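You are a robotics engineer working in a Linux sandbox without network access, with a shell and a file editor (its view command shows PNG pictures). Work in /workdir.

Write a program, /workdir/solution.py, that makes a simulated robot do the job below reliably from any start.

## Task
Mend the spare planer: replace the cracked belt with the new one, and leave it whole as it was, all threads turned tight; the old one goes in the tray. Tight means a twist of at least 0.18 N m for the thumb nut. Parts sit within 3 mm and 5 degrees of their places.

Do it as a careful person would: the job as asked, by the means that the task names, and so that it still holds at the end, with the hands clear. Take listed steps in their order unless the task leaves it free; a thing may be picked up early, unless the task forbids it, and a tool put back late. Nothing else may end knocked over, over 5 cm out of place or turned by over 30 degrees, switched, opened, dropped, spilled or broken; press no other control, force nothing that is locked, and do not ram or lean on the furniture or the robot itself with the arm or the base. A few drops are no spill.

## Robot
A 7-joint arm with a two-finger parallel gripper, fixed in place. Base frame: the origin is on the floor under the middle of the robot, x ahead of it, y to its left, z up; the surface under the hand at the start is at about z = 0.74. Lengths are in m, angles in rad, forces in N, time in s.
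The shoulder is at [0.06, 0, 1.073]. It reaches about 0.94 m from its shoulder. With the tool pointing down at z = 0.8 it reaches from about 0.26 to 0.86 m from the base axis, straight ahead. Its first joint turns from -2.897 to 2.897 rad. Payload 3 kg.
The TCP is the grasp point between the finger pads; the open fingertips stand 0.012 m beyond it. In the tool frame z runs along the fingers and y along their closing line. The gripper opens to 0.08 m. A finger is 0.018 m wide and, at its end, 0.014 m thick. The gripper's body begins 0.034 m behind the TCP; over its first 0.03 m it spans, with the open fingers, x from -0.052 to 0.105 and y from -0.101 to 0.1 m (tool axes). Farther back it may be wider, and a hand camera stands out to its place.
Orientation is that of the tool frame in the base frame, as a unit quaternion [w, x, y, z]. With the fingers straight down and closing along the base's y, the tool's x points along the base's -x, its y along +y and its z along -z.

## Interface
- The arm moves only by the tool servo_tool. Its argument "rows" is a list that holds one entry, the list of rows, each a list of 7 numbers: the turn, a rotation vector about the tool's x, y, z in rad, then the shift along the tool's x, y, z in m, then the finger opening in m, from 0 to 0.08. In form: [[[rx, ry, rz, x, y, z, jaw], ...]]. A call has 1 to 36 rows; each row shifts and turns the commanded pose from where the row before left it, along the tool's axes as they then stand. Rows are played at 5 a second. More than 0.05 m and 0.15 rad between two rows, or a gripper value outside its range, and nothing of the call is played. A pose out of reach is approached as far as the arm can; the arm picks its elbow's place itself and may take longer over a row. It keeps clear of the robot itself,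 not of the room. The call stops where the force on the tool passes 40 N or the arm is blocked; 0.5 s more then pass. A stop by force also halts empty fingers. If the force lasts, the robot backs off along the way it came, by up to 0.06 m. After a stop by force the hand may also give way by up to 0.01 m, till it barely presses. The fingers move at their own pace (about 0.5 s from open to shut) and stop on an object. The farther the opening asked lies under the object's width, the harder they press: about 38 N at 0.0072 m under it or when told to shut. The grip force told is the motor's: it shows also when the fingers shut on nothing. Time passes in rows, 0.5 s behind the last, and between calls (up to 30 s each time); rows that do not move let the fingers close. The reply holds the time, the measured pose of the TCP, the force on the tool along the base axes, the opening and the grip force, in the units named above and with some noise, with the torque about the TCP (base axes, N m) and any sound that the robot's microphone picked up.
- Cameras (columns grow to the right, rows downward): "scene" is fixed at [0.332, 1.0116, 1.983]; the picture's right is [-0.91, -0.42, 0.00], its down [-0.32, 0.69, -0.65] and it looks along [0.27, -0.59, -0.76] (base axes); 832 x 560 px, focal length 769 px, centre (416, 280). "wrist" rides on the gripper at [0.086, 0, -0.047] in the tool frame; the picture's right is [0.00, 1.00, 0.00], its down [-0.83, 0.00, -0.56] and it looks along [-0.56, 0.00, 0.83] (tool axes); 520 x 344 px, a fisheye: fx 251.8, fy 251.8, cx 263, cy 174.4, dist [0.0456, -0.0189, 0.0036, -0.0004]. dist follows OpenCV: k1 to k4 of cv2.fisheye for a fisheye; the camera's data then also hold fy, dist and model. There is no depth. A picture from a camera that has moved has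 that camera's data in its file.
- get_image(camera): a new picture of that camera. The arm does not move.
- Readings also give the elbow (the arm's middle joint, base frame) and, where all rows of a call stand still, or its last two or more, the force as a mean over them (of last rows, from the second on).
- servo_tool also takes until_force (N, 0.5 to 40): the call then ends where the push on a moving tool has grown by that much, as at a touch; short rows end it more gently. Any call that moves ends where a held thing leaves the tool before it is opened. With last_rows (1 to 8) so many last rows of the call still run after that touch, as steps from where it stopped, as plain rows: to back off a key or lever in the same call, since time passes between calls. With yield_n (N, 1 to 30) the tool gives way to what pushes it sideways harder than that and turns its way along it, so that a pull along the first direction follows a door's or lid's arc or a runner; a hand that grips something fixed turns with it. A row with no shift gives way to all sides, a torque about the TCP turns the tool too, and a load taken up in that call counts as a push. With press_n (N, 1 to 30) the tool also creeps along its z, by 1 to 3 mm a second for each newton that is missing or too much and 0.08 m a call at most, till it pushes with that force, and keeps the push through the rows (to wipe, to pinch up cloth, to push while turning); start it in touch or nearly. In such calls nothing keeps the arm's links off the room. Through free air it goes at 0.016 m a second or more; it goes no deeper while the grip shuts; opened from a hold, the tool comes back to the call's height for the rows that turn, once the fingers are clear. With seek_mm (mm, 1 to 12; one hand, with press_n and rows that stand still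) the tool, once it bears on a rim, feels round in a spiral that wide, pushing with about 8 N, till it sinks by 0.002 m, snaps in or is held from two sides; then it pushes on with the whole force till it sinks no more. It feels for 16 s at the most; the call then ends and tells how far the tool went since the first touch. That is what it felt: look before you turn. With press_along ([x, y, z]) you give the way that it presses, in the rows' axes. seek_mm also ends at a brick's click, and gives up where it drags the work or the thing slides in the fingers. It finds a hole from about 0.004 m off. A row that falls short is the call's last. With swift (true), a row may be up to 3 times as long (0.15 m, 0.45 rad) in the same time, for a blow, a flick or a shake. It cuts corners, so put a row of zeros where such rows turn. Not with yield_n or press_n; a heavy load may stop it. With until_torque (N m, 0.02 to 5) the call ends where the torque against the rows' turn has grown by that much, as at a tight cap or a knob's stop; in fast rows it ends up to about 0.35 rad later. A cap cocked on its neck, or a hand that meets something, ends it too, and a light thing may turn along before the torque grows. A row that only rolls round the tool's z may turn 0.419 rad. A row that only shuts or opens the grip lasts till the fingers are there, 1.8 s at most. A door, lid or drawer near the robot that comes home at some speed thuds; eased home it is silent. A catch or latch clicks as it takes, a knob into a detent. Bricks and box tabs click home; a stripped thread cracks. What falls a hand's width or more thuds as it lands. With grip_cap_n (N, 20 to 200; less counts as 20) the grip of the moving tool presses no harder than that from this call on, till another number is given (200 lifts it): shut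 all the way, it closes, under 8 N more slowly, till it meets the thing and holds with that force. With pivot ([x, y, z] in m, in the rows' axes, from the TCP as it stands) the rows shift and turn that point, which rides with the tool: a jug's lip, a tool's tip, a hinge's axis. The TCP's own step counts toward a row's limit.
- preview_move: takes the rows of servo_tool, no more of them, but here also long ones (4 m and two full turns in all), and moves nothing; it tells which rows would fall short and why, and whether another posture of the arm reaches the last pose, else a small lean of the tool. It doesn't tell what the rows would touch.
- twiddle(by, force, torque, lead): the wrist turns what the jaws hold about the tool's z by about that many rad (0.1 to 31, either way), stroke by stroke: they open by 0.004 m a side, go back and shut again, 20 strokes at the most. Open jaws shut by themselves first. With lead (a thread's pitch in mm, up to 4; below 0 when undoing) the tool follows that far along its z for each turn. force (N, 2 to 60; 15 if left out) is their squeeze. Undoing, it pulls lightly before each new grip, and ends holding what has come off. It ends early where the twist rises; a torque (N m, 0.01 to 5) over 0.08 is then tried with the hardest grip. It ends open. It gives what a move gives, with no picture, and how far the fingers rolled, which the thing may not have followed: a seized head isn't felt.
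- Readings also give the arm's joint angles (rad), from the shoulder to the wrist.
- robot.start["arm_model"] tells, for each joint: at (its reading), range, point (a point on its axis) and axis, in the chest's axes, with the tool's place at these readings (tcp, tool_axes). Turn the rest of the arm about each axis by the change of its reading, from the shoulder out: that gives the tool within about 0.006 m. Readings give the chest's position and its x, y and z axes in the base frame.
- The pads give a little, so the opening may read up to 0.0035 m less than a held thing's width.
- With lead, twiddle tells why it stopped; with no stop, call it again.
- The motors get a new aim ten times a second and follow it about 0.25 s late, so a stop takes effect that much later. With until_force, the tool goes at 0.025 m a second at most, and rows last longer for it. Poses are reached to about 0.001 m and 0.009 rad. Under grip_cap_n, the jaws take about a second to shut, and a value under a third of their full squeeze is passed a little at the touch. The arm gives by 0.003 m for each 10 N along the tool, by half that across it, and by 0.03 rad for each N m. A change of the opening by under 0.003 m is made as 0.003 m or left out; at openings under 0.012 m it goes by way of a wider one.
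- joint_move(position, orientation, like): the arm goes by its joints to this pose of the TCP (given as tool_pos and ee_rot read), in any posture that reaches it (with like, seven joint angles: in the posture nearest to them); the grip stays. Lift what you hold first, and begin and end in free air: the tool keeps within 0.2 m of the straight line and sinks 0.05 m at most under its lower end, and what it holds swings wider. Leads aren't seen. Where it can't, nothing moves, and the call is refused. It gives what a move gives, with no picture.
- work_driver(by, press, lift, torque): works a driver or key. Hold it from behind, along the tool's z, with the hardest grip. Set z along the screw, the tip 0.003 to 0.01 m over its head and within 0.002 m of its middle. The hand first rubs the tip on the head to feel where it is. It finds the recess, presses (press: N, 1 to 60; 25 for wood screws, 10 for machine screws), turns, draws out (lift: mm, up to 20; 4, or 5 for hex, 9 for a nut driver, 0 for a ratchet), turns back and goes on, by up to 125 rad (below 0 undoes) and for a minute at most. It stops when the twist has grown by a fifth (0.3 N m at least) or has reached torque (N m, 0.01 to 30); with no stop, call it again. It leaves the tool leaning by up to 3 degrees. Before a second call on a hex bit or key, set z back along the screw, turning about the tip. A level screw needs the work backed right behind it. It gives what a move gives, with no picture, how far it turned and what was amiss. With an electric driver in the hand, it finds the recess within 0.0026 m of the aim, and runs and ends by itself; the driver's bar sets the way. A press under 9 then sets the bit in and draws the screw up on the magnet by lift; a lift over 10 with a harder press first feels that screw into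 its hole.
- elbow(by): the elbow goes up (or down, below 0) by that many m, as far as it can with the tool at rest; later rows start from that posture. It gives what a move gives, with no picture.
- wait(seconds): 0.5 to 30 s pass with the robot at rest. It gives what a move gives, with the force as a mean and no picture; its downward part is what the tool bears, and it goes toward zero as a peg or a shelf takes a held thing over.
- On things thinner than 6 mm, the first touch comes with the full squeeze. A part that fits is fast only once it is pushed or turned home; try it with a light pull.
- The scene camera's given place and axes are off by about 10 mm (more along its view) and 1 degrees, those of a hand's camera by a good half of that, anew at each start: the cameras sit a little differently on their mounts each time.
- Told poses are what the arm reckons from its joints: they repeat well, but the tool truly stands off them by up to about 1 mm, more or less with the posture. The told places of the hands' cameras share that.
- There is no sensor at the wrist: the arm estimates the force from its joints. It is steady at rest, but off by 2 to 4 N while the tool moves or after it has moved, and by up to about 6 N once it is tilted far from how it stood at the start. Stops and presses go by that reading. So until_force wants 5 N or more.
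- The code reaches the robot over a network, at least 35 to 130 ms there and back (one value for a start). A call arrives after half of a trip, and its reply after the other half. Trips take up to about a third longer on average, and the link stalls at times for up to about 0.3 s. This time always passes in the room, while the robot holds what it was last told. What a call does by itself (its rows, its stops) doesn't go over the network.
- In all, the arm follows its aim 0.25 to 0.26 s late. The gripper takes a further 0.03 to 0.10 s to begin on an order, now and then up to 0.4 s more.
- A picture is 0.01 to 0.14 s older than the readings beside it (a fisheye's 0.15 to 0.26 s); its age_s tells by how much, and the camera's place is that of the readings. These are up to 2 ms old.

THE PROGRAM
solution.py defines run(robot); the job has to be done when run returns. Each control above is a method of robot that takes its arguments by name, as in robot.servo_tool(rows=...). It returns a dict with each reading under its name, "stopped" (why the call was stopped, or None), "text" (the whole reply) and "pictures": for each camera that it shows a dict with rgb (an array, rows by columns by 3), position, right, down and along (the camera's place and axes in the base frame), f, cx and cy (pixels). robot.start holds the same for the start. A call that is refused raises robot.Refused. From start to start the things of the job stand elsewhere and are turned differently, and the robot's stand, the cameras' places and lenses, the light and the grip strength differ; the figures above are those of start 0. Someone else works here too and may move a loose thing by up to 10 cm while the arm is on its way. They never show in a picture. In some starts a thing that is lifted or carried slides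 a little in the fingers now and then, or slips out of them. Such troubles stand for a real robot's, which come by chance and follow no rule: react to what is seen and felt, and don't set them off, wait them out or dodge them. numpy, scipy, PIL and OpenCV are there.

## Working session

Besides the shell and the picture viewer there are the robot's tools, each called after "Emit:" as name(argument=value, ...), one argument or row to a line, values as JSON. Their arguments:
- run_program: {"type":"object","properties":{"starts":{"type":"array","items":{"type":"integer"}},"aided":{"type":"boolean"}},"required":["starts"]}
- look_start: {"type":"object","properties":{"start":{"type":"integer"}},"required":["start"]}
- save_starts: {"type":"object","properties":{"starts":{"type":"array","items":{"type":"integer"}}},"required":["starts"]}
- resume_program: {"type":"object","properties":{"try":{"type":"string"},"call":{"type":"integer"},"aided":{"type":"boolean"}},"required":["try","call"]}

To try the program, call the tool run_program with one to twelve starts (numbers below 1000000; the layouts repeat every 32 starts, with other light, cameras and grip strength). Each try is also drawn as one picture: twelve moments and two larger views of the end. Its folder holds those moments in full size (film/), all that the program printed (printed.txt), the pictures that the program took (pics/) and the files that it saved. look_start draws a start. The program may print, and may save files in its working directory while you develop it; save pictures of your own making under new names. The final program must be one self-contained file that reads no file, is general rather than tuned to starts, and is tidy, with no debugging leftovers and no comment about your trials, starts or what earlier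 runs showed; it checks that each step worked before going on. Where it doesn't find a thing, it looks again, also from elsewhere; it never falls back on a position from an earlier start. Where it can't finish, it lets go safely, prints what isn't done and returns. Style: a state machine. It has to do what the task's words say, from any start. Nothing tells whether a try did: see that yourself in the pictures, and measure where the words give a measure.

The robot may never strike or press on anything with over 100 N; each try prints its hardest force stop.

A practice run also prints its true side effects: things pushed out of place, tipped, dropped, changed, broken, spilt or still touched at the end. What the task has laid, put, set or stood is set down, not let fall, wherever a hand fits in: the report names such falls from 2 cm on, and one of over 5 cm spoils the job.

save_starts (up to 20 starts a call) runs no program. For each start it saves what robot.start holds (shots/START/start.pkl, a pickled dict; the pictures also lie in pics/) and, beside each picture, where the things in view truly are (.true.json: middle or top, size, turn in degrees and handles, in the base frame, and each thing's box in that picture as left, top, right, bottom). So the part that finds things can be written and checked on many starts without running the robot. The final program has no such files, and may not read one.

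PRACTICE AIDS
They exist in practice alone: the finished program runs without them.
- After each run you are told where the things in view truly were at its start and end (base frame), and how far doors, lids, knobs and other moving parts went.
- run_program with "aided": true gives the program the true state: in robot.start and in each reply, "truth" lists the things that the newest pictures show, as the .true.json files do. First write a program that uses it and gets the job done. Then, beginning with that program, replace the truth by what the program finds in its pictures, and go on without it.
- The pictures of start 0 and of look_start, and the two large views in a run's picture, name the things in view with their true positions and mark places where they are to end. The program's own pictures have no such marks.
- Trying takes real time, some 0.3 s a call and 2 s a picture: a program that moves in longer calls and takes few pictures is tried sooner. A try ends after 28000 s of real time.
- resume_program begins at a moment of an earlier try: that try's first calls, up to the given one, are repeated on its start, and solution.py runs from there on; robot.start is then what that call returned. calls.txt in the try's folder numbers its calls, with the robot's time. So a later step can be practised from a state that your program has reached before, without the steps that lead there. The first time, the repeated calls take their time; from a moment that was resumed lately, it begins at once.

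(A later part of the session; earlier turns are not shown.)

```bash
cd /workdir && ls && cat build.sh && wc -l src/*.py dev/*.py && cat src/a_head.py src/b_vision.py
```

```text
build.sh
dev
lg.sh
mm.py
mont.py
pics
runs
shots
solution.py
src
start0
sv.py
tab.py
v
#!/bin/bash
# build.sh [dev]
cd /workdir; if [ "$1" = dev ]; then cat src/*.py dev/z_debug.py > solution.py; else cat src/*.py > solution.py; fi; python3 -c "import ast;ast.parse(open('solution.py').read())" && wc -l solution.py
   133 src/a_head.py
   329 src/b_vision.py
   124 src/c_find.py
   217 src/d_arm.py
   103 src/e_parts.py
   624 src/f_job.py
    39 dev/cal0.py
    29 dev/common.py
    21 dev/drops.py
    13 dev/e1.py
     6 dev/e10.py
    30 dev/e11.py
    29 dev/e12.py
    29 dev/e2.py
    28 dev/e3.py
    34 dev/e4.py
    32 dev/e5.py
    24 dev/e6.py
    28 dev/e7.py
    13 dev/e8.py
    18 dev/e9.py
    51 dev/lib0.py
    53 dev/n_find.py
     4 dev/sub.py
    32 dev/t_cal.py
    21 dev/t_cal2.py
    13 dev/t_card.py
    20 dev/t_col.py
    38 dev/t_col2.py
    23 dev/t_col3.py
    21 dev/t_find.py
    11 dev/t_hand.py
     9 dev/t_lay.py
    10 dev/t_moves.py
     9 dev/t_nut.py
    16 dev/t_nut2.py
     8 dev/t_nut3.py
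     5 dev/t_p.py
    23 dev/t_plan.py
    19 dev/t_plan2.py
    34 dev/t_shape.py
    42 dev/t_shape2.py
     9 dev/t_vol.py
    25 dev/vis0.py
    27 dev/z_data.py
    77 dev/z_debug.py
    27 dev/z_drop.py
    25 dev/z_probe.py
  2555 total
"""Replace the drive belt of the spare planer.

A state machine takes off the thumb nut and the belt cover, lays the cracked belt in the
scrap tray, fits the new belt, and puts cover and nut back.  All places come from the
pictures: outlines of the parts are fitted to the edges that the hand camera sees.

Frames are 4x4 matrices.  A part's frame has its origin in its underside, on the axis of
the stud; x runs from the large pulley to the small one and z points up.
"""
from collections import Counter
from enum import Enum
from itertools import product

import cv2
import numpy as np
from scipy.spatial.transform import Rotation

# Heights in the base frame.
TABLE_Z = 0.740
TRAY_FLOOR_Z = 0.744
PLATE_Z = 0.896                 # the plate on which the cover sits

# The belt drive, with heights over the plate.
HALF_SPAN = 0.0406              # from the stud to either pulley
BELT_SEAT = 0.005
PULLEY_TOP = 0.020
NUT_SEAT = 0.025
STUD_TOP = 0.037
THREAD = 0.006                  # how far the nut travels on its thread
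BELT_WALL = 0.003
DRIVE_SKEW = np.radians(104)    # of the pulleys' line against the short side of the cradle

TRAY_SIZE = (0.18, 0.13, 0.03)
CARD_SIZE = (0.42, 0.297)       # the instruction card that stands on the table
CARD_LEAN = np.radians(60)
TABLE_COLOUR = np.array([108.0, 94.0, 92.0])

X, Y, Z = np.eye(3)


# ------------------------------------------------------------------------------ geometry

def frame(at=(0, 0, 0), yaw=0.0, turn=None):
    """A frame at a place, turned about z by yaw or by the given rotation matrix."""
    c, s = np.cos(yaw), np.sin(yaw)
    T = np.eye(4)
    T[:3, :3] = [[c, -s, 0], [s, c, 0], [0, 0, 1]] if turn is None else turn
    T[:3, 3] = at
    return T


def twist(step):
    """The frame of a shift (step[:3]) and a rotation vector (step[3:])."""
    return frame(step[:3], turn=Rotation.from_rotvec(step[3:6]).as_matrix())


def untwist(T):
    return np.r_[T[:3, 3], Rotation.from_matrix(T[:3, :3]).as_rotvec()]


def inverse(T):
    return frame(-T[:3, :3].T @ T[:3, 3], turn=T[:3, :3].T)


def place(T, points):
    return np.asarray(points, float) @ T[:3, :3].T + T[:3, 3]


def shifted(T, by):
    return frame(by) @ T


def lifted(T, z):
    """The frame T brought to the height z."""
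    return shifted(T, (z - T[2, 3]) * Z)


def yaw_of(T):
    return np.arctan2(T[1, 0], T[0, 0])


def tilt_of(T):
    return np.arccos(np.clip(T[2, 2], -1, 1))


def wrap(angle):
    return (angle + np.pi) % (2 * np.pi) - np.pi


def unit(v):
    return v / (np.linalg.norm(v, axis=-1, keepdims=True) + 1e-12)


def heading(yaw):
    return np.array([np.cos(yaw), np.sin(yaw), 0.0])


def loop(large, small, half_span, spacing):
    """Points and outward normals of the outline round two circles, anticlockwise."""
    knee = np.arccos((large - small) / (2 * half_span)) if half_span else np.pi / 2
    points, normals = [], []
    for centre, radius, first, last, onward in ((half_span, small, -knee, knee, large),
                                                (-half_span, large, knee, 2 * np.pi - knee, small)):
        count = max(3, round(radius * (last - first) / spacing))
        for angle in first + (last - first) * (np.arange(count) + 0.5) / count:
            points.append(centre * X + radius * heading(angle))
            normals.append(heading(angle))
        a, b = centre * X + radius * heading(last), -centre * X + onward * heading(last)
        count = round(np.linalg.norm(b - a) / spacing) if half_span else 0
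        for k in range(count):
            points.append(a + (b - a) * (k + 0.5) / count)
            normals.append(heading(last))
    return np.array(points), np.array(normals)


def circle(radius, spacing=0.002, at=0.0):
    points, normals = loop(radius, radius, 0, spacing)
    return points + at * X, normals


def oval(large, spacing=0.003):
    """An outline that follows both pulleys, with this radius round the large one."""
    return loop(large, large - 0.006, HALF_SPAN, spacing)


def oblong(length, width, spacing):
    """Points and outward normals along the sides of a rectangle."""
    points, normals = [], []
    for normal, depth, side in ((X, length, width), (Y, width, length), (-X, length, width), (-Y, width, length)):
        for along in np.linspace(-0.45, 0.45, round(side / spacing)):
            points.append(normal * depth / 2 + np.cross(Z, normal) * along * side)
            normals.append(normal)
    return np.array(points), np.array(normals)


# ------------------------------------------------------------------------------ pictures

def ramp(value, low, high):
    return np.clip((value - low) / (high - low), 0, 1)


class View:
    """A picture with its camera.  `mount` corrects the camera's told place and `gains` its colours."""

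    def __init__(self, picture, mount=None, gains=1.0, tool=None, opening=0.0):
        axes = np.array([picture['right'], picture['down'], picture['along']], float).T
        left, _, right = np.linalg.svd(axes)
        self.told = frame(picture['position'], turn=left @ right)
        self.mount = np.eye(4) if mount is None else mount
        self.gains, self.tool, self.opening = gains, tool, opening
        self.focal = np.array([picture['f'], picture.get('fy', picture['f'])])
        self.centre = np.array([picture['cx'], picture['cy']]) - 0.5
        self.dist = picture.get('dist')
        self.rgb = cv2.GaussianBlur(np.asarray(picture['rgb'], np.float32), (0, 0), 0.6)
        self.maps = {}

    @property
    def camera(self):
        return self.told @ self.mount

    @property
    def eye(self):
        return self.camera[:3, 3]

    def pixels(self, seen):
        """Pixels of points that are given in the camera's frame."""
        if self.dist is None:
            return seen[..., :2] / np.maximum(seen[..., 2:], 1e-6) * self.focal + self.centre
        radius = np.hypot(seen[..., 0], seen[..., 1]) + 1e-12
        angle = np.minimum(np.arctan2(radius, seen[..., 2]), 1.8)
        bent = angle * np.polyval([*self.dist[::-1], 1.0], angle ** 2)
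        return seen[..., :2] * (bent / radius)[..., None] * self.focal + self.centre

    def project(self, points):
        return self.pixels(place(inverse(self.camera), points))

    def read(self, image, pixels):
        """Values of an image at a two-dimensional array of pixels; 0 outside."""
        pixels = pixels.astype(np.float32)
        return cv2.remap(image, pixels[..., 0], pixels[..., 1], cv2.INTER_LINEAR)

    def map(self, name):
        """How much each pixel looks like a material, from 0 to 1."""
        if name not in self.maps:
            self.maps[name] = getattr(self, '_' + name)().astype(np.float32)
        return self.maps[name]

    def _tints(self):
        """Per pixel: red over green, green over blue, and brightness."""
        r, g, b = np.moveaxis(self.rgb * self.gains, 2, 0)
        return np.dstack([(r - g) / (r + g + 16), (g - b) / (g + b + 16), np.maximum(np.maximum(r, g), b)])

    def _yellow(self):
        red, yellow, _ = np.moveaxis(self.map('tints'), 2, 0)
        return ramp(yellow - 0.8 * np.abs(red - 0.04), 0.04, 0.22)

    def _brass(self):
        red, yellow, bright = np.moveaxis(self.map('tints'), 2, 0)
        glare = 0.1 * ramp(bright, 150, 240)
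        return ramp(yellow + glare - 0.9 * np.maximum(np.abs(red - 0.04) - 0.04, 0), 0.09, 0.22)

    def _teal(self):
        red, yellow, _ = np.moveaxis(self.map('tints'), 2, 0)
        return ramp(-red - np.abs(yellow + 0.06), 0.03, 0.25)

    def _black(self):
        red, yellow, bright = np.moveaxis(self.map('tints'), 2, 0)
        return ramp(red + yellow, 0.03, -0.035) * ramp(yellow - red, 0.07, 0.025) * ramp(bright, 170, 70)

    def _dark(self):
        return ramp(np.log(self.map('tints')[..., 2] + 10), np.log(170), np.log(30))

    def _grey(self):
        red, yellow, _ = np.moveaxis(self.map('tints'), 2, 0)
        return ramp(np.abs(red + 0.005), 0.06, 0.025) * ramp(yellow, 0.16, 0.1)

    def _white(self):
        return self.map('grey') * ramp(self.map('tints')[..., 2], 60, 105)

    def _table(self):
        red, yellow, bright = np.moveaxis(self.map('tints'), 2, 0)
        return ramp(np.abs(red - 0.06), 0.055, 0.04) * ramp(np.abs(yellow - 0.01), 0.08, 0.06) * (bright > 30)

    def _housing(self):
        red, yellow, _ = np.moveaxis(self.map('tints'), 2, 0)
        return ramp(-red - np.abs(yellow + 0.06), 0.12, 0.3)

    def _clear(self):
        """1 where the lens shows the room, 0 outside its circle and on the robot's hand."""
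        rows, columns = self.rgb.shape[:2]
        clear = self.map('lens').copy()
        if self.tool is not None:
            for side in (-1, 1):
                for outline in FINGER:
                    corners = [[x, side * (self.opening / 2 + y), z] for x, y, z in outline]
                    hull = cv2.convexHull(self.project(place(self.tool, corners)).round().astype(np.int32))
                    cv2.fillConvexPoly(clear, hull, 0.0)
            clear[rows - 24:] = 0
        return cv2.erode(clear, np.ones((5, 5), np.uint8))

    def _lens(self):
        rows, columns = self.rgb.shape[:2]
        lens = np.zeros((rows, columns))
        lens[3:-3, 3:-3] = 1
        if self.dist is not None:
            v, u = np.mgrid[:rows, :columns]
            lens *= np.hypot(u - self.centre[0], v - self.centre[1]) < 1.02 * self.focal[0]
        return lens


def colour_gains(views, points):
    """Gains that undo the camera's cast and exposure, judged by the commonest colour at points of the table."""
    colours = []
    for view in views:
        pixels = view.project(points)[None]
        colours.append(view.read(view.rgb, pixels)[view.read(view.map('clear'), pixels) > 0.99])
    colours = np.vstack(colours + [TABLE_COLOUR]) + 1.0
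    hues = np.log(colours[:, ::2] / colours[:, 1:2])
    alike = np.linalg.norm(hues[:, None] - hues[None], axis=2) < 0.05
    return TABLE_COLOUR / np.median(colours[alike[alike.sum(1).argmax()]], axis=0)


# Pad and shank of a finger as convex bodies; y counts outward from the pad's face.
FINGER = [[(x, y, z) for x in (-0.011, 0.011) for y in (-0.001, 0.017) for z in (0.013, -0.012)],
          [(x, y, z) for x in (-0.012, 0.012) for y, z in ((0, -0.008), (0.02, -0.002), (0.045, -0.034), (0.01, -0.034))]]


# ------------------------------------------------------------------------------ outlines

class Rim:
    """The wall of a prism, or a flat outline; a material with a minus lies outside it."""

    def __init__(self, outline, low, high, material=None, inner=False):
        self.points, self.normals = outline[0], -outline[1] if inner else outline[1]
        self.outline = self.points[:, :2].astype(np.float32)
        self.low, self.high, self.material, self.inner = low, high, material, inner

    def edges(self, eye):
        """Points, tangents and outward directions of the edges that show from the eye."""
        facing = ((eye - self.points) * self.normals).sum(1) > 0
        found = []
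        for z, up, other in ((self.high, 1, self.low), (self.low, -1, self.high)):
            cap = up * (eye[2] - z) > 0
            shows = np.full(len(facing), cap) if self.low == self.high else facing != cap
            points = self.points + z * Z
            if self.inner and not cap and up * (eye[2] - other) < 0:
                mouth = points + (eye - points) * (other - z) / (eye[2] - z)
                shows &= [cv2.pointPolygonTest(self.outline, tuple(p[:2]), True) > 0.001 for p in mouth]
            outward = self.normals + up * Z * (self.low != self.high)
            found.append(np.c_[points, np.cross(Z, self.normals), outward][shows])
        return np.vstack(found)


class Sheet:
    """The four edges of a rectangle that leans back from its foot."""

    def __init__(self, width, height, lean, material):
        points, normals = oblong(height, width, 0.01)
        slope = twist([0, 0, 0, 0, -lean, 0])
        self.lines = np.c_[place(slope, points + height / 2 * X), place(slope, np.cross(Z, normals)),
                           place(slope, normals)]
        self.material = material

    def edges(self, eye):
        return self.lines


class Shape:
    """A rigid thing as a set of rims; `hiders` are upright cylinders (x, radius, low, high) on it."""

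    def __init__(self, *rims, hiders=()):
        self.rims, self.hiders = rims, hiders

    def edges(self, eye):
        for rim in self.rims:
            edges = rim.edges(eye)
            for at, radius, low, high in self.hiders:
                for z in np.linspace(low, high, 4):
                    share = (z - edges[:, 2]) / (eye[2] - edges[:, 2])
                    passing = edges[:, :3] + (eye - edges[:, :3]) * share[:, None]
                    hidden = np.hypot(passing[:, 0] - at, passing[:, 1]) < radius
                    edges = edges[~(hidden & (edges[:, 2] < low) & (share < 1))]
            if len(edges):
                yield rim, edges


def belt_shape(material):
    return Shape(Rim(oval(0.0206), 0, 0.012, material), Rim(oval(0.0176), 0, 0.012, material, inner=True))


COVER_RIM = Rim(oval(0.02635), 0, 0.0244, 'black')
COVER = Shape(COVER_RIM)
NUT = Shape(Rim(circle(0.0127, 0.0015), 0.004, 0.015, 'brass'), Rim(circle(0.003, 0.001), 0.015, 0.015, 'dark'))
NEW_BELT = belt_shape('yellow')
OLD_BELT = belt_shape('dark')
CLOSED_DRIVE = Shape(COVER_RIM, Rim(circle(0.0128), 0.04, 0.04), hiders=[(0, 0.0145, 0.026, 0.04)])
OPEN_DRIVE = Shape(Rim(oval(0.0263), -0.0005, -0.0005, '-teal'),
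                   Rim(circle(0.0145, at=-HALF_SPAN), 0.0202, 0.0202),
                   Rim(circle(0.0085, at=HALF_SPAN), 0.0202, 0.0202),
                   Rim(circle(0.0048, at=-HALF_SPAN), 0.0207, 0.0207),
                   Rim(circle(0.0048, at=HALF_SPAN), 0.0207, 0.0207),
                   hiders=[(-HALF_SPAN, 0.018, 0.002, 0.018), (HALF_SPAN, 0.012, 0.002, 0.018),
                           (0, 0.004, 0.021, STUD_TOP)])
TRAY = Shape(Rim(oblong(*TRAY_SIZE[:2], 0.008), 0, TRAY_SIZE[2], 'grey'))
CARD = Shape(Sheet(*CARD_SIZE, CARD_LEAN, 'white'))


# ------------------------------------------------------------------------------ fitting

def match_edges(view, shape, pose, reach, mask='clear'):
    """Look for the shape's edges within `reach` pixels of where the pose puts them.

    Gives rows of: point on the shape (3), normal in the picture (2), pixel found (2), weight.
    """
    seen = inverse(view.camera) @ pose
    steps = np.arange(-reach - 3, reach + 3.01, 0.5)
    rows = [np.zeros((0, 8))]
    for rim, edges in shape.edges(inverse(seen)[:3, 3]):
        points = edges[:, :3]
        pixel = view.pixels(place(seen, points))
        along = unit(view.pixels(place(seen, points + 1e-4 * edges[:, 3:6])) - pixel)
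        outward = view.pixels(place(seen, points + 1e-4 * edges[:, 6:9])) - pixel
        normal = np.c_[along[:, 1], -along[:, 0]]
        normal *= np.sign((normal * outward).sum(1))[:, None]
        line = pixel[:, None] + steps[None, :, None] * normal[:, None]
        colour = sum(view.read(view.rgb, line + k * along[:, None]) for k in (-1.2, 0, 1.2)) / 3
        slope = np.linalg.norm(colour[:, 7:-5] - colour[:, 5:-7], axis=2)
        level = np.linalg.norm(colour[:, 6:-6], axis=2) + 40
        contrast = slope / level
        merit = np.sqrt(contrast)
        if rim.material:
            like = view.read(view.map(rim.material.lstrip('-')), line)
            drop = (like[:, 2:-10] - like[:, 10:-2]) * (-1 if rim.material[0] == '-' else 1)
            merit = merit * (0.05 + ramp(drop, 0, 0.4))
        offsets = steps[6:-6]
        best = np.argmax(merit * np.exp(-0.5 * (offsets / (reach + 0.5)) ** 2), axis=1)
        index = np.arange(len(best))
        for _ in range(2):
            best = np.clip(best, 1, len(offsets) - 2)
            best = best - 1 + np.argmax([slope[index, best + k] for k in (-1, 0, 1)], axis=0)
        inside = (best > 0) & (best < len(offsets) - 1)
        best = np.clip(best, 1, len(offsets) - 2)
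        before, peak, after = (slope[index, best + k] for k in (-1, 0, 1))
        offset = offsets[best] + 0.25 * np.clip((before - after) / (before - 2 * peak + after - 1e-9), -1, 1)
        weight = ramp(merit[index, best], 0.04, 0.2) * inside
        usable = view.read(view.map(mask), pixel[:, None])[:, 0] > 0.99
        rows.append(np.c_[points, normal, pixel + offset[:, None] * normal, weight][usable])
    return np.vstack(rows)


def misfit(view, camera, pose, matches):
    """Distances in pixels between the matched edges and the shape at the pose."""
    pixel = view.pixels(place(inverse(camera) @ pose, matches[:, :3]))
    return ((pixel - matches[:, 5:7]) * matches[:, 3:5]).sum(1)


def solve(residuals, weights, spread, tolerance):
    """Robust Gauss-Newton from zero; `spread` is how far each unknown is expected to go."""
    free = np.flatnonzero(spread)
    x = np.zeros(len(spread))
    base = residuals(x)
    slopes = np.array([(residuals(np.eye(len(x))[k] * 1e-5) - base) / 1e-5 for k in free]).T
    scale = np.asarray(spread, float)[free]
    for _ in range(6):
        w = weights / (1 + ((base + slopes @ x[free]) / tolerance) ** 2) ** 2
        normal = slopes.T @ (slopes * w[:, None]) + np.diag(1 / scale ** 2)
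        x[free] = -np.linalg.solve(normal, slopes.T @ (w * base))
    return x


FLAT = (0.01, 0.01, 0, 0, 0, 0.1)       # a thing that lies on a known level
LEVEL = (0.01, 0.01, 0.005, 0, 0, 0.1)
LOOSE = (0.01, 0.01, 0.01, 0.1, 0.1, 0.1)


def support(views, shape, pose, mask='clear'):
    """The share of the shape's visible edges that the pictures bear out."""
    hits, count = 0.0, 0
    for view in views:
        matches = match_edges(view, shape, pose, 2.5, mask)
        hits += (matches[:, 7] * (np.abs(misfit(view, view.camera, pose, matches)) < 1.2)).sum()
        count += len(matches)
    return hits / max(count, 20 * len(views))


def fit(views, shape, pose, spread=FLAT, reaches=(8, 5, 3, 2, 2), mask='clear', about=None):
    """Move the shape onto the edges in the pictures; gives its pose and the support.

    The spread counts along the shape's own axes, or along those of the frame `about`.
    """
    def moved(step):
        return pose @ twist(step) if about is None else about @ twist(step) @ inverse(about) @ pose

    for reach in reaches:
        matches = [match_edges(view, shape, pose, reach, mask) for view in views]
        if sum(map(len, matches)) < 8:
            return pose, 0.0
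        step = solve(lambda x: np.concatenate([misfit(view, view.camera, moved(x), m)
                                               for view, m in zip(views, matches)]),
                     np.concatenate([m[:, 7] for m in matches]), spread, 0.5 * reach)
        pose = moved(step)
    return pose, support(views, shape, pose, mask)


def fit_around(views, shape, pose, nudges, spread=FLAT, reaches=(8, 5, 3, 2, 2), mask='clear'):
    """The best of several fits that begin at the pose changed by each nudge."""
    fits = [fit(views, shape, pose @ twist(np.array(nudge, float)), spread, reaches, mask) for nudge in nudges]
    return max(fits, key=lambda found: found[1])


def calibrate(views, shape, pose, mount, reaches):
    """Fit the camera's mount and the pose of a level shape to views from several sides."""
    for reach in reaches:
        matches = [match_edges(view, shape, pose, reach) for view in views]
        step = solve(lambda x: np.concatenate([misfit(view, view.camera @ twist(x[6:]), pose @ twist(x[:6]), m)
                                               for view, m in zip(views, matches)]),
                     np.concatenate([m[:, 7] for m in matches]),
                     FLAT + (0.004,) * 3 + (0.012,) * 3, max(0.5 * reach, 1.2))
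        pose, mount = pose @ twist(step[:6]), mount @ twist(step[6:])
        for view in views:
            view.mount = mount
    return pose, mount
```

```bash
cd /workdir && cat src/c_find.py src/d_arm.py
```

```text
# ------------------------------------------------------------------------------ searching

def plan_view(view, name, centre, z, half, cell):
    """A material's map on a square of the level z, seen from above, and the cells' places."""
    steps = np.arange(-half, half + cell / 2, cell)
    x, y = np.meshgrid(centre[0] + steps, centre[1] + steps)
    points = np.dstack([x, y, np.full_like(x, z)])
    return view.read(view.map(name) * view.map('clear'), view.project(points)), points


def peaks(score, count, apart):
    """Rows and columns of the highest few places of a score."""
    score = score.copy()
    for _ in range(count):
        row, column = np.unravel_index(score.argmax(), score.shape)
        yield row, column
        cv2.circle(score, (int(column), int(row)), apart, -9.0, -1)


def rectangle(x0, x1, y0, y1):
    return np.array([[x0, y0, 0], [x1, y0, 0], [x1, y1, 0], [x0, y1, 0]], float)


class Pattern:
    """How a thing looks from above: a figure of its material on a ground of something else.

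    Figure and ground are lists of (outline, 1 to add it or 0 to cut it out), at the height `level`.
    """

    def __init__(self, shape, material, level, figure, ground, cell, yaws, least, flips=(0,)):
        self.shape, self.material, self.level, self.cell = shape, material, level, cell
        self.figure, self.ground, self.least = figure, ground, least
        self.yaws, self.flips = np.radians(yaws), np.radians(flips)
        self.size = max(np.linalg.norm(outline, axis=1).max() for outline, _ in figure + ground)

    def kernel(self, yaw):
        half = int(self.size / self.cell) + 2
        layers = []
        for outlines in (self.figure, self.ground):
            layer = np.zeros((2 * half + 1,) * 2, np.uint8)
            for outline, value in outlines:
                corners = place(frame(yaw=yaw), outline)[:, :2] / self.cell + half
                cv2.fillPoly(layer, [(corners * 16).round().astype(np.int32)], 255 * value, cv2.LINE_8, 4)
            layers.append(layer.astype(np.float32) / layer.sum())
        return layers[0] - layers[1]

    def search(self, view, centre, z, radius, yaw=0.0, count=3, spread=FLAT):
        """Sightings (merit, pose, support) of the thing standing on the level z, best first."""
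        image, points = plan_view(view, self.material, centre, z + self.level, radius + self.size, self.cell)
        scores = np.array([cv2.filter2D(image, -1, self.kernel(yaw + turn), borderType=cv2.BORDER_CONSTANT)
                           for turn in self.yaws])
        best = scores.max(0) * (np.linalg.norm(points[..., :2] - centre[:2], axis=2) < radius)
        sightings = []
        for row, column in peaks(best, count, round(0.02 / self.cell)):
            if best[row, column] < self.least:
                break
            guess = frame([*points[row, column, :2], z], yaw + self.yaws[scores[:, row, column].argmax()])
            pose, backed = fit_around([view], self.shape, guess, [(0, 0, 0, 0, 0, flip) for flip in self.flips],
                                      spread, (7, 5, 3, 3, 2, 2))
            sightings.append((backed * np.sqrt(best[row, column]), pose, backed))
        return sorted(sightings, key=lambda sighting: -sighting[0])


def belt_pattern(shape, material, least):
    return Pattern(shape, material, 0.007, [(oval(0.0215)[0], 1), (oval(0.0165)[0], 0)],
                   [(oval(0.031)[0], 1), (oval(0.025)[0], 0), (oval(0.013)[0], 1)],
                   0.002, range(0, 360, 6), least, flips=(0, 180))


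def cover_pattern(shape):
    return Pattern(shape, 'black', 0.016, [(oval(0.024)[0], 1)], [(oval(0.045)[0], 1), (oval(0.031)[0], 0)],
                   0.003, range(0, 360, 8), 0.2, flips=(0, 180))


NEW_BELT_PATTERN = belt_pattern(NEW_BELT, 'yellow', 0.2)
OLD_BELT_PATTERN = belt_pattern(OLD_BELT, 'dark', 0.08)
COVER_PATTERN = cover_pattern(COVER)
NUT_PATTERN = Pattern(NUT, 'brass', 0.010, [(circle(0.012)[0], 1)], [(circle(0.028)[0], 1), (circle(0.019)[0], 0)],
                      0.0015, [0], 0.4)
TRAY_PATTERN = Pattern(TRAY, 'grey', 0.015, [(rectangle(-0.085, 0.085, -0.06, 0.06), 1)],
                       [(rectangle(-0.12, 0.12, -0.095, 0.095), 1), (rectangle(-0.097, 0.097, -0.072, 0.072), 0)],
                       0.004, range(-90, 90, 5), 0.4)
CARD_PATTERN = Pattern(CARD, 'white', 0.0, [(rectangle(0.002, 0.025, -0.2, 0.2), 1)],
                       [(rectangle(-0.03, 0.012, -0.26, 0.26), 1), (rectangle(-0.004, 0.02, -0.22, 0.22), 0)],
                       0.005, range(-45, 46, 3), 0.25)


def housing_places(view, count=2):
    """Where a picture shows large patches of the planer's colour within the arm's reach."""
    cell = 0.01
    image, points = plan_view(view, 'housing', (0, 0), PLATE_Z - 0.02, 1.05, cell)
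    score = cv2.GaussianBlur(image, (0, 0), 0.05 / cell)
    score *= np.abs(np.hypot(points[..., 0], points[..., 1]) - 0.68) < 0.35
    return [(score[at], points[at]) for at in peaks(score, count, round(0.25 / cell)) if score[at] > 0.04]


def find_drive(view, centre, radius=0.2):
    """The pose of the belt cover with the nut on it, and the support for it."""
    best = None, 0.0
    for _, nut, _ in NUT_PATTERN.search(view, centre, PLATE_Z + NUT_SEAT, radius, count=4):
        turns = [(0, 0, 0, 0, 0, yaw) for yaw in np.radians(np.arange(0, 360, 10))]
        pose, _ = fit_around([view], CLOSED_DRIVE, lifted(nut, PLATE_Z), turns, LEVEL, (7, 5, 5, 3))
        found = fit_around([view], CLOSED_DRIVE, pose, turns[::18], LEVEL, (10, 7, 5, 3, 3, 2))
        best = max(best, found, key=lambda pair: pair[1])
    return best


def calibrate_on_drive(views, drive):
    """The drive's pose and the camera's mount, from views of the closed drive; the first three are far ones.

    The far views give a first shift of the camera, with which all edges are then fitted.
    """
    sightings = [(view, *find_drive(view, drive[:3, 3], 0.06)) for view in views[:3]]
    sightings = [(view, pose) for view, pose, backed in sightings if backed > 0.5]
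    mount = views[0].mount
    if len(sightings) > 1:
        slopes = np.vstack([np.c_[X, Y, -view.camera[:3, :3]] for view, _ in sightings])
        x, y, *shift = np.linalg.lstsq(slopes, np.concatenate([pose[:3, 3] - PLATE_Z * Z for _, pose in sightings]))[0]
        drive, mount = frame([x, y, PLATE_Z], yaw_of(drive)), mount @ frame(shift)
    for view in views:
        view.mount = mount
    return calibrate(views, CLOSED_DRIVE, drive, mount, (24, 20, 16, 12, 8, 5, 3, 2, 2))


# ------------------------------------------------------------------------------ the arm

SHOULDER = np.array([0.06, 0.0, 1.073])
FULL_STRETCH = 0.708                        # from the shoulder to the wrist
MIDDLE_ROLL = np.radians(45)                # of the tool's yaw against the arm's azimuth
ROLL_PLAY = np.radians(150)
DOWN = frame(turn=np.diag([-1.0, 1.0, -1.0]))


class Trouble(Exception):
    """A step did not work out."""


class Slipped(Trouble):
    """The held part has left the fingers."""


def azimuth(point):
    return np.arctan2(point[1] - SHOULDER[1], point[0] - SHOULDER[0])


def pointing(at, yaw, lean=(0, 0)):
    """The tool with its fingers down, its camera behind the heading `yaw`, then leant about x and y."""
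    return twist(np.r_[at, lean, 0]) @ frame(yaw=yaw) @ DOWN


def posture(tool):
    """The arguments of `pointing` in one row, with the yaw counted as the wrist has to roll."""
    lean = unit(np.cross(-Z, tool[:3, 2])) * tilt_of(tool @ DOWN)
    yaw = yaw_of(twist(np.r_[0, 0, 0, -lean]) @ tool @ DOWN)
    middle = azimuth(tool[:3, 3]) + MIDDLE_ROLL
    return np.r_[tool[:3, 3], middle + wrap(yaw - middle), lean[:2]]


def between(start, goal, pace, turn):
    """Tool frames after the start up to the goal, at most `pace` and `turn` apart."""
    a, b = posture(start), posture(goal)
    count = int(max(np.linalg.norm(b[:3] - a[:3]) / pace, np.linalg.norm(b[3:] - a[3:]) / turn)) + 1
    return [pointing(p[:3], p[3], p[4:]) for p in np.linspace(a, b, count + 1)[1:]]


def wrist_of(tool):
    along = tool[:3, 2]
    flange = tool[:3, 3] - 0.207 * along
    out = flange - SHOULDER
    return flange - 0.088 * unit(out - along * (out @ along))


def stretch(tool):
    return np.linalg.norm(wrist_of(tool) - SHOULDER)


def reachable(tool):
    roll = posture(tool)[3] - azimuth(tool[:3, 3])
    return stretch(tool) < FULL_STRETCH and abs(roll - MIDDLE_ROLL) < ROLL_PLAY


def drawn_in(tool):
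    """The tool frame, drawn toward the robot as far as the arm's length asks."""
    while stretch(tool) > FULL_STRETCH + 0.003:
        tool = shifted(tool, -0.003 * heading(azimuth(tool[:3, 3])))
    return tool


def grid(x0, x1, y0, y1, z):
    return [(x, y, z) for x in np.linspace(x0, x1, int((x1 - x0) / 0.02) + 2)
            for y in np.linspace(y0, y1, int((y1 - y0) / 0.02) + 2)]


# The gripper's body, the stalk with the camera across it, and the flange over both.
PALM = np.vstack([grid(-0.036, 0.036, -0.101, 0.101, z) + grid(-0.052, 0.105, -0.03, 0.03, z) for z in (-0.034, -0.07)]
                 + [circle(0.085, 0.03)[0] - 0.11 * Z])


def body_points(tool):
    """Points on the underside of the gripper's body and of the wrist."""
    return np.vstack([place(tool, PALM), wrist_of(tool) - 0.06 * Z + circle(0.06, 0.04)[0]])


def finger_points(tool, opening):
    return place(tool, [(x, side * (opening / 2 + y), z) for x in (-0.009, 0.009) for side in (-1, 1)
                        for y, z in ((0, 0.012), (0.014, 0.012), (0.018, -0.005), (0.032, -0.022))])


class Arm:
    """Moves the tool and keeps the latest readings; `aim` is the pose that the motors are told."""

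    def __init__(self, robot):
        self.robot = robot
        self.read(robot.start)
        self.aim = self.pose
        self.jaw = min(self.opening, 0.08)
        self.mount, self.gains = np.eye(4), np.ones(3)
        self.least_opening = None       # under this, what was held is gone

    def read(self, reply):
        """Take in a reply; gives the reason for which the call was stopped, if any."""
        w, x, y, z = reply['ee_rot']
        self.pose = frame(reply['tool_pos'], turn=Rotation.from_quat([x, y, z, w]).as_matrix())
        self.opening = reply['opening']
        return reply['stopped'] or ''

    def settle(self, reply):
        """Take in the reply to a move and bring the aim in line with it."""
        stop = self.read(reply)
        gap = untwist(inverse(self.aim) @ self.pose)
        for part, jitter in ((gap[:3], 0.0008), (gap[3:], 0.009)):
            part *= 1.0 if stop else 0.3 + 0.7 * ramp(np.linalg.norm(part), jitter, 2.5 * jitter)
        self.aim = self.aim @ twist(gap)
        if self.least_opening is not None and self.opening < self.least_opening:
            self.least_opening = None
            raise Slipped('the part has slipped out of the fingers')
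        return stop

    def rows(self, way):
        steps = [untwist(inverse(a) @ b) for a, b in zip([self.aim] + way, way)]
        return [[*map(float, step[3:]), *map(float, step[:3]), self.jaw] for step in steps]

    def follow(self, way, **options):
        """Go through closely spaced tool frames; gives the reason for a stop on the way."""
        for first in range(0, len(way), 36):
            part = way[first:first + 36]
            reply = self.robot.servo_tool(rows=[self.rows(part)], **options)
            self.aim = part[-1]
            stop = self.settle(reply)
            if stop:
                return stop
        return ''

    def move(self, goal, pace=0.02, **options):
        return self.follow(between(self.aim, goal, pace, 0.12), **options)

    def rise(self, by, pace=0.01):
        if self.move(drawn_in(shifted(self.aim, by * Z)), pace):
            raise Trouble('the hand was held back as it rose')

    def feel_down(self, goal, force, pace=0.004):
        """Go to the goal or to a touch before it; gives the height that is left."""
        self.move(goal, pace, until_force=force)
        return self.pose[2, 3] - goal[2, 3]

    def feel_round(self, radius_mm):
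        """Bear on what lies under the hand and feel in a spiral for the place where it sinks."""
        self.follow([self.aim] * 5, press_n=6, seek_mm=radius_mm)
        self.aim = self.pose

    def grip(self, opening, **options):
        self.jaw, self.least_opening = opening, None
        self.follow([self.aim], **options)

    def twiddle(self, **options):
        reply = self.robot.twiddle(**options)
        stop = self.read(reply)
        self.aim, self.jaw = self.pose, self.opening
        return stop, reply['fingers rolled']

    def can_reach(self, goal):
        rows = self.rows(between(self.aim, goal, 0.2, 0.8))
        return 'would fall short' not in self.robot.preview_move(rows=[rows])['text']

    def look(self):
        """A picture of the hand camera, taken at rest."""
        self.settle(self.robot.wait(seconds=0.5))
        picture = self.robot.get_image(camera='wrist')['pictures']['wrist']
        return View(picture, self.mount, self.gains, self.pose, self.opening)


# ------------------------------------------------------------------------------ the room

class Block:
    """An obstacle on the table: a rectangle in a frame, its top, and how steeply its front rises."""

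    def __init__(self, pose, x0, x1, y0, y1, top, slope=1e3):
        self.seen_from, self.top, self.slope = inverse(pose), top, slope
        self.low, self.high = np.array([x0, y0]), np.array([x1, y1])

    def height(self, points, margin):
        flat = place(self.seen_from, points)[:, :2]
        inside = ((flat > self.low - margin) & (flat < self.high + margin)).all(1)
        front = TABLE_Z + self.slope * (flat[:, 0] - self.low[0] + margin)
        return np.where(inside, np.minimum(self.top, front), TABLE_Z)


def ground(blocks, points, margin=0.0):
    """The height of whatever stands within the margin of each point."""
    return np.max([np.full(len(points), TABLE_Z)] + [block.height(points, margin) for block in blocks], axis=0)


def headroom(blocks, points, margin):
    return (points[:, 2] - ground(blocks, points, margin)).min()


def crowding(blocks, beside, tool, opening):
    """A cost for how near the hand comes to the blocks, and its fingers to those beside them."""
    for margin, cost in ((0.025, 0.0), (0.015, 0.3), (0.007, 1.3)):
        if (headroom(blocks, body_points(tool), margin) > 0.006
                and headroom(beside, finger_points(tool, opening), margin / 2) > -0.001):
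            return cost
    return np.inf


def way_over(blocks, stations, opening, load):
    """Tool frames that lead by the stations well over the blocks, with the load's points in the hand."""
    start, goal = stations[0], stations[-1]
    way = [start] + [tool for a, b in zip(stations, stations[1:]) for tool in between(a, b, 0.02, 0.12)]
    heights = np.array([tool[2, 3] for tool in way])
    room = [headroom(blocks, np.vstack([body_points(tool), finger_points(tool, opening), place(tool, load)]), 0.03)
            for tool in way]
    heights = np.maximum(heights, heights - room + 0.02)
    apart = np.abs(np.subtract.outer(np.arange(len(way)), np.arange(len(way))))
    heights = (heights - 0.025 * np.maximum(apart - 1, 0)).max(1)
    heights = np.minimum(np.maximum.accumulate(heights), np.maximum.accumulate(heights[::-1])[::-1])
    corners = [start] + [drawn_in(lifted(tool, z)) for tool, z in zip(way, heights)] + [goal]
    return [tool for a, b in zip(corners, corners[1:]) if not np.allclose(a, b, atol=1e-5)
            for tool in between(a, b, 0.035, 0.13)]
```

```bash
cd /workdir && cat src/e_parts.py
```

```text
# ------------------------------------------------------------------------------ the parts

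def resting(tool, points, level):
    """The tool frame, raised or lowered until the lowest of the points lies at the level."""
    return shifted(tool, (level - points[:, 2].min()) * Z)


class Hold:
    """A way to come at a part: the tool's frame on the part, with the fingertips `tips` over its underside.

    A hook does not shut on the part: one finger stands in it, to slide it along the table.
    """

    def __init__(self, cost, tool, tips, opening, hook=False):
        self.cost, self.opening, self.hook = cost, opening, hook
        self.tool = resting(tool, finger_points(tool, opening), tips)


def pitched(at, yaw, pitch):
    return pointing(at, yaw) @ twist([0, 0, 0, 0, pitch, 0])


PITCHES = np.radians([0, -9, 9, -17, 17, -25, 25, -32, 32])
PINCH_AT = 0.018        # along the belt: the inner finger fits between the stud's boss and the small pulley


def holds_at(cost, at, yaw, tips, opening):
    """Holds at one spot of a part, upright or leaning along the pads."""
    return [Hold(cost + 1.5 * (pitch != 0) + 3 * abs(pitch), pitched(at, yaw, pitch), tips, opening)
            for pitch in PITCHES]


def belt_pinches():
    """Holds on the belt's wall, which leave the belt round."""
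    taper = np.arcsin(0.003 / HALF_SPAN)
    return [hold for side in (-1, 1) for flip in (0, np.pi) for x in (PINCH_AT, 0.03, 0.0, -0.018, -0.034)
            for hold in holds_at(1.5 * (x != PINCH_AT) + 0.05 * flip, [x, side * (0.0161 - x * np.tan(taper)), 0],
                                 flip - side * taper, 0.0025, 0.014)]


def belt_hooks():
    """One finger of the wide open hand inside the belt, and the other outside."""
    def inside(points):
        along = np.clip(points[:, 0], -HALF_SPAN, HALF_SPAN)
        return 0.0146 - 0.003 * along / HALF_SPAN - np.hypot(points[:, 0] - along, points[:, 1])

    finger = np.array([(x, y, z) for x in (-0.009, 0.009) for y in (0.04, 0.054) for z in (0.004, 0.012)])
    hooks = []
    for x, yaw, side, pitch in product((-0.038, -0.02, 0.0, 0.02), np.radians(range(0, 360, 15)), (-1, 1), PITCHES):
        near, far = finger * [1, side, 1], finger * [1, -side, 1]
        tool = pitched(x * X, yaw, pitch) @ frame(-near.mean(0))
        play = inside(place(tool, near)).min()
        if play > 0.002 and inside(place(tool, far)).max() < -0.008:
            hooks.append(Hold(0.6 + 2 * abs(pitch) + 0.001 / play, tool, 0.004, 0.08, hook=True))
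    return hooks


class Part:
    """A loose part: how it looks, how it is held, and where it is known to be.

    `seat` is its height over the plate when fitted, `opening` that of the hand that lets go
    of it, `width` the range of the opening that holds it, `credible` the least support for a
    sighting, and `squeeze` the most that the fingers may press it with.
    """

    def __init__(self, name, pattern, outline, height, seat, opening, width, holds, credible, squeeze=200):
        self.name, self.pattern, self.shape = name, pattern, pattern.shape
        self.points = np.vstack([outline, outline + height * Z])
        self.seat, self.opening, self.width, self.holds, self.credible = seat, opening, width, holds, credible
        self.squeeze = squeeze
        self.pose = None        # where it was last seen to lie
        self.lost = False       # it may have left that place
        self.fitted = False     # it sits on the drive
        self.grip = None        # its frame in the tool's, while it is held

    def block(self):
        low, high = self.points.min(0), self.points.max(0)
        return Block(self.pose, low[0], high[0], low[1], high[1], self.pose[2, 3] + high[2])


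def belt(name, pattern, credible):
    return Part(name, pattern, oval(0.0206, 0.008)[0], 0.012, BELT_SEAT, 0.014, (0.0007, 0.009),
                belt_pinches() + belt_hooks(), credible)


def cover():
    holds = [hold for flip in (0, np.pi) for cost, x in ((0, -0.003), (0.6, 0.025), (0.6, -0.03))
             for hold in holds_at(cost, x * X, flip, 0.007, 0.068)]
    return Part('belt cover', COVER_PATTERN, oval(0.0265, 0.01)[0], 0.025, 0.0, 0.066, (0.04, 0.055), holds, 0.45,
                squeeze=22)


def nut():
    holds = [hold for yaw in np.radians(range(0, 360, 30)) for hold in holds_at(0, 0 * X, yaw, 0.003, 0.045)]
    return Part('thumb nut', NUT_PATTERN, circle(0.0128, 0.008)[0], 0.015, NUT_SEAT, 0.045, (0.02, 0.028), holds, 0.35)


def apart(a, b):
    """How far two frames lie from each other: distance and angle."""
    step = untwist(inverse(a) @ b)
    return np.linalg.norm(step[:3]), np.linalg.norm(step[3:])
```

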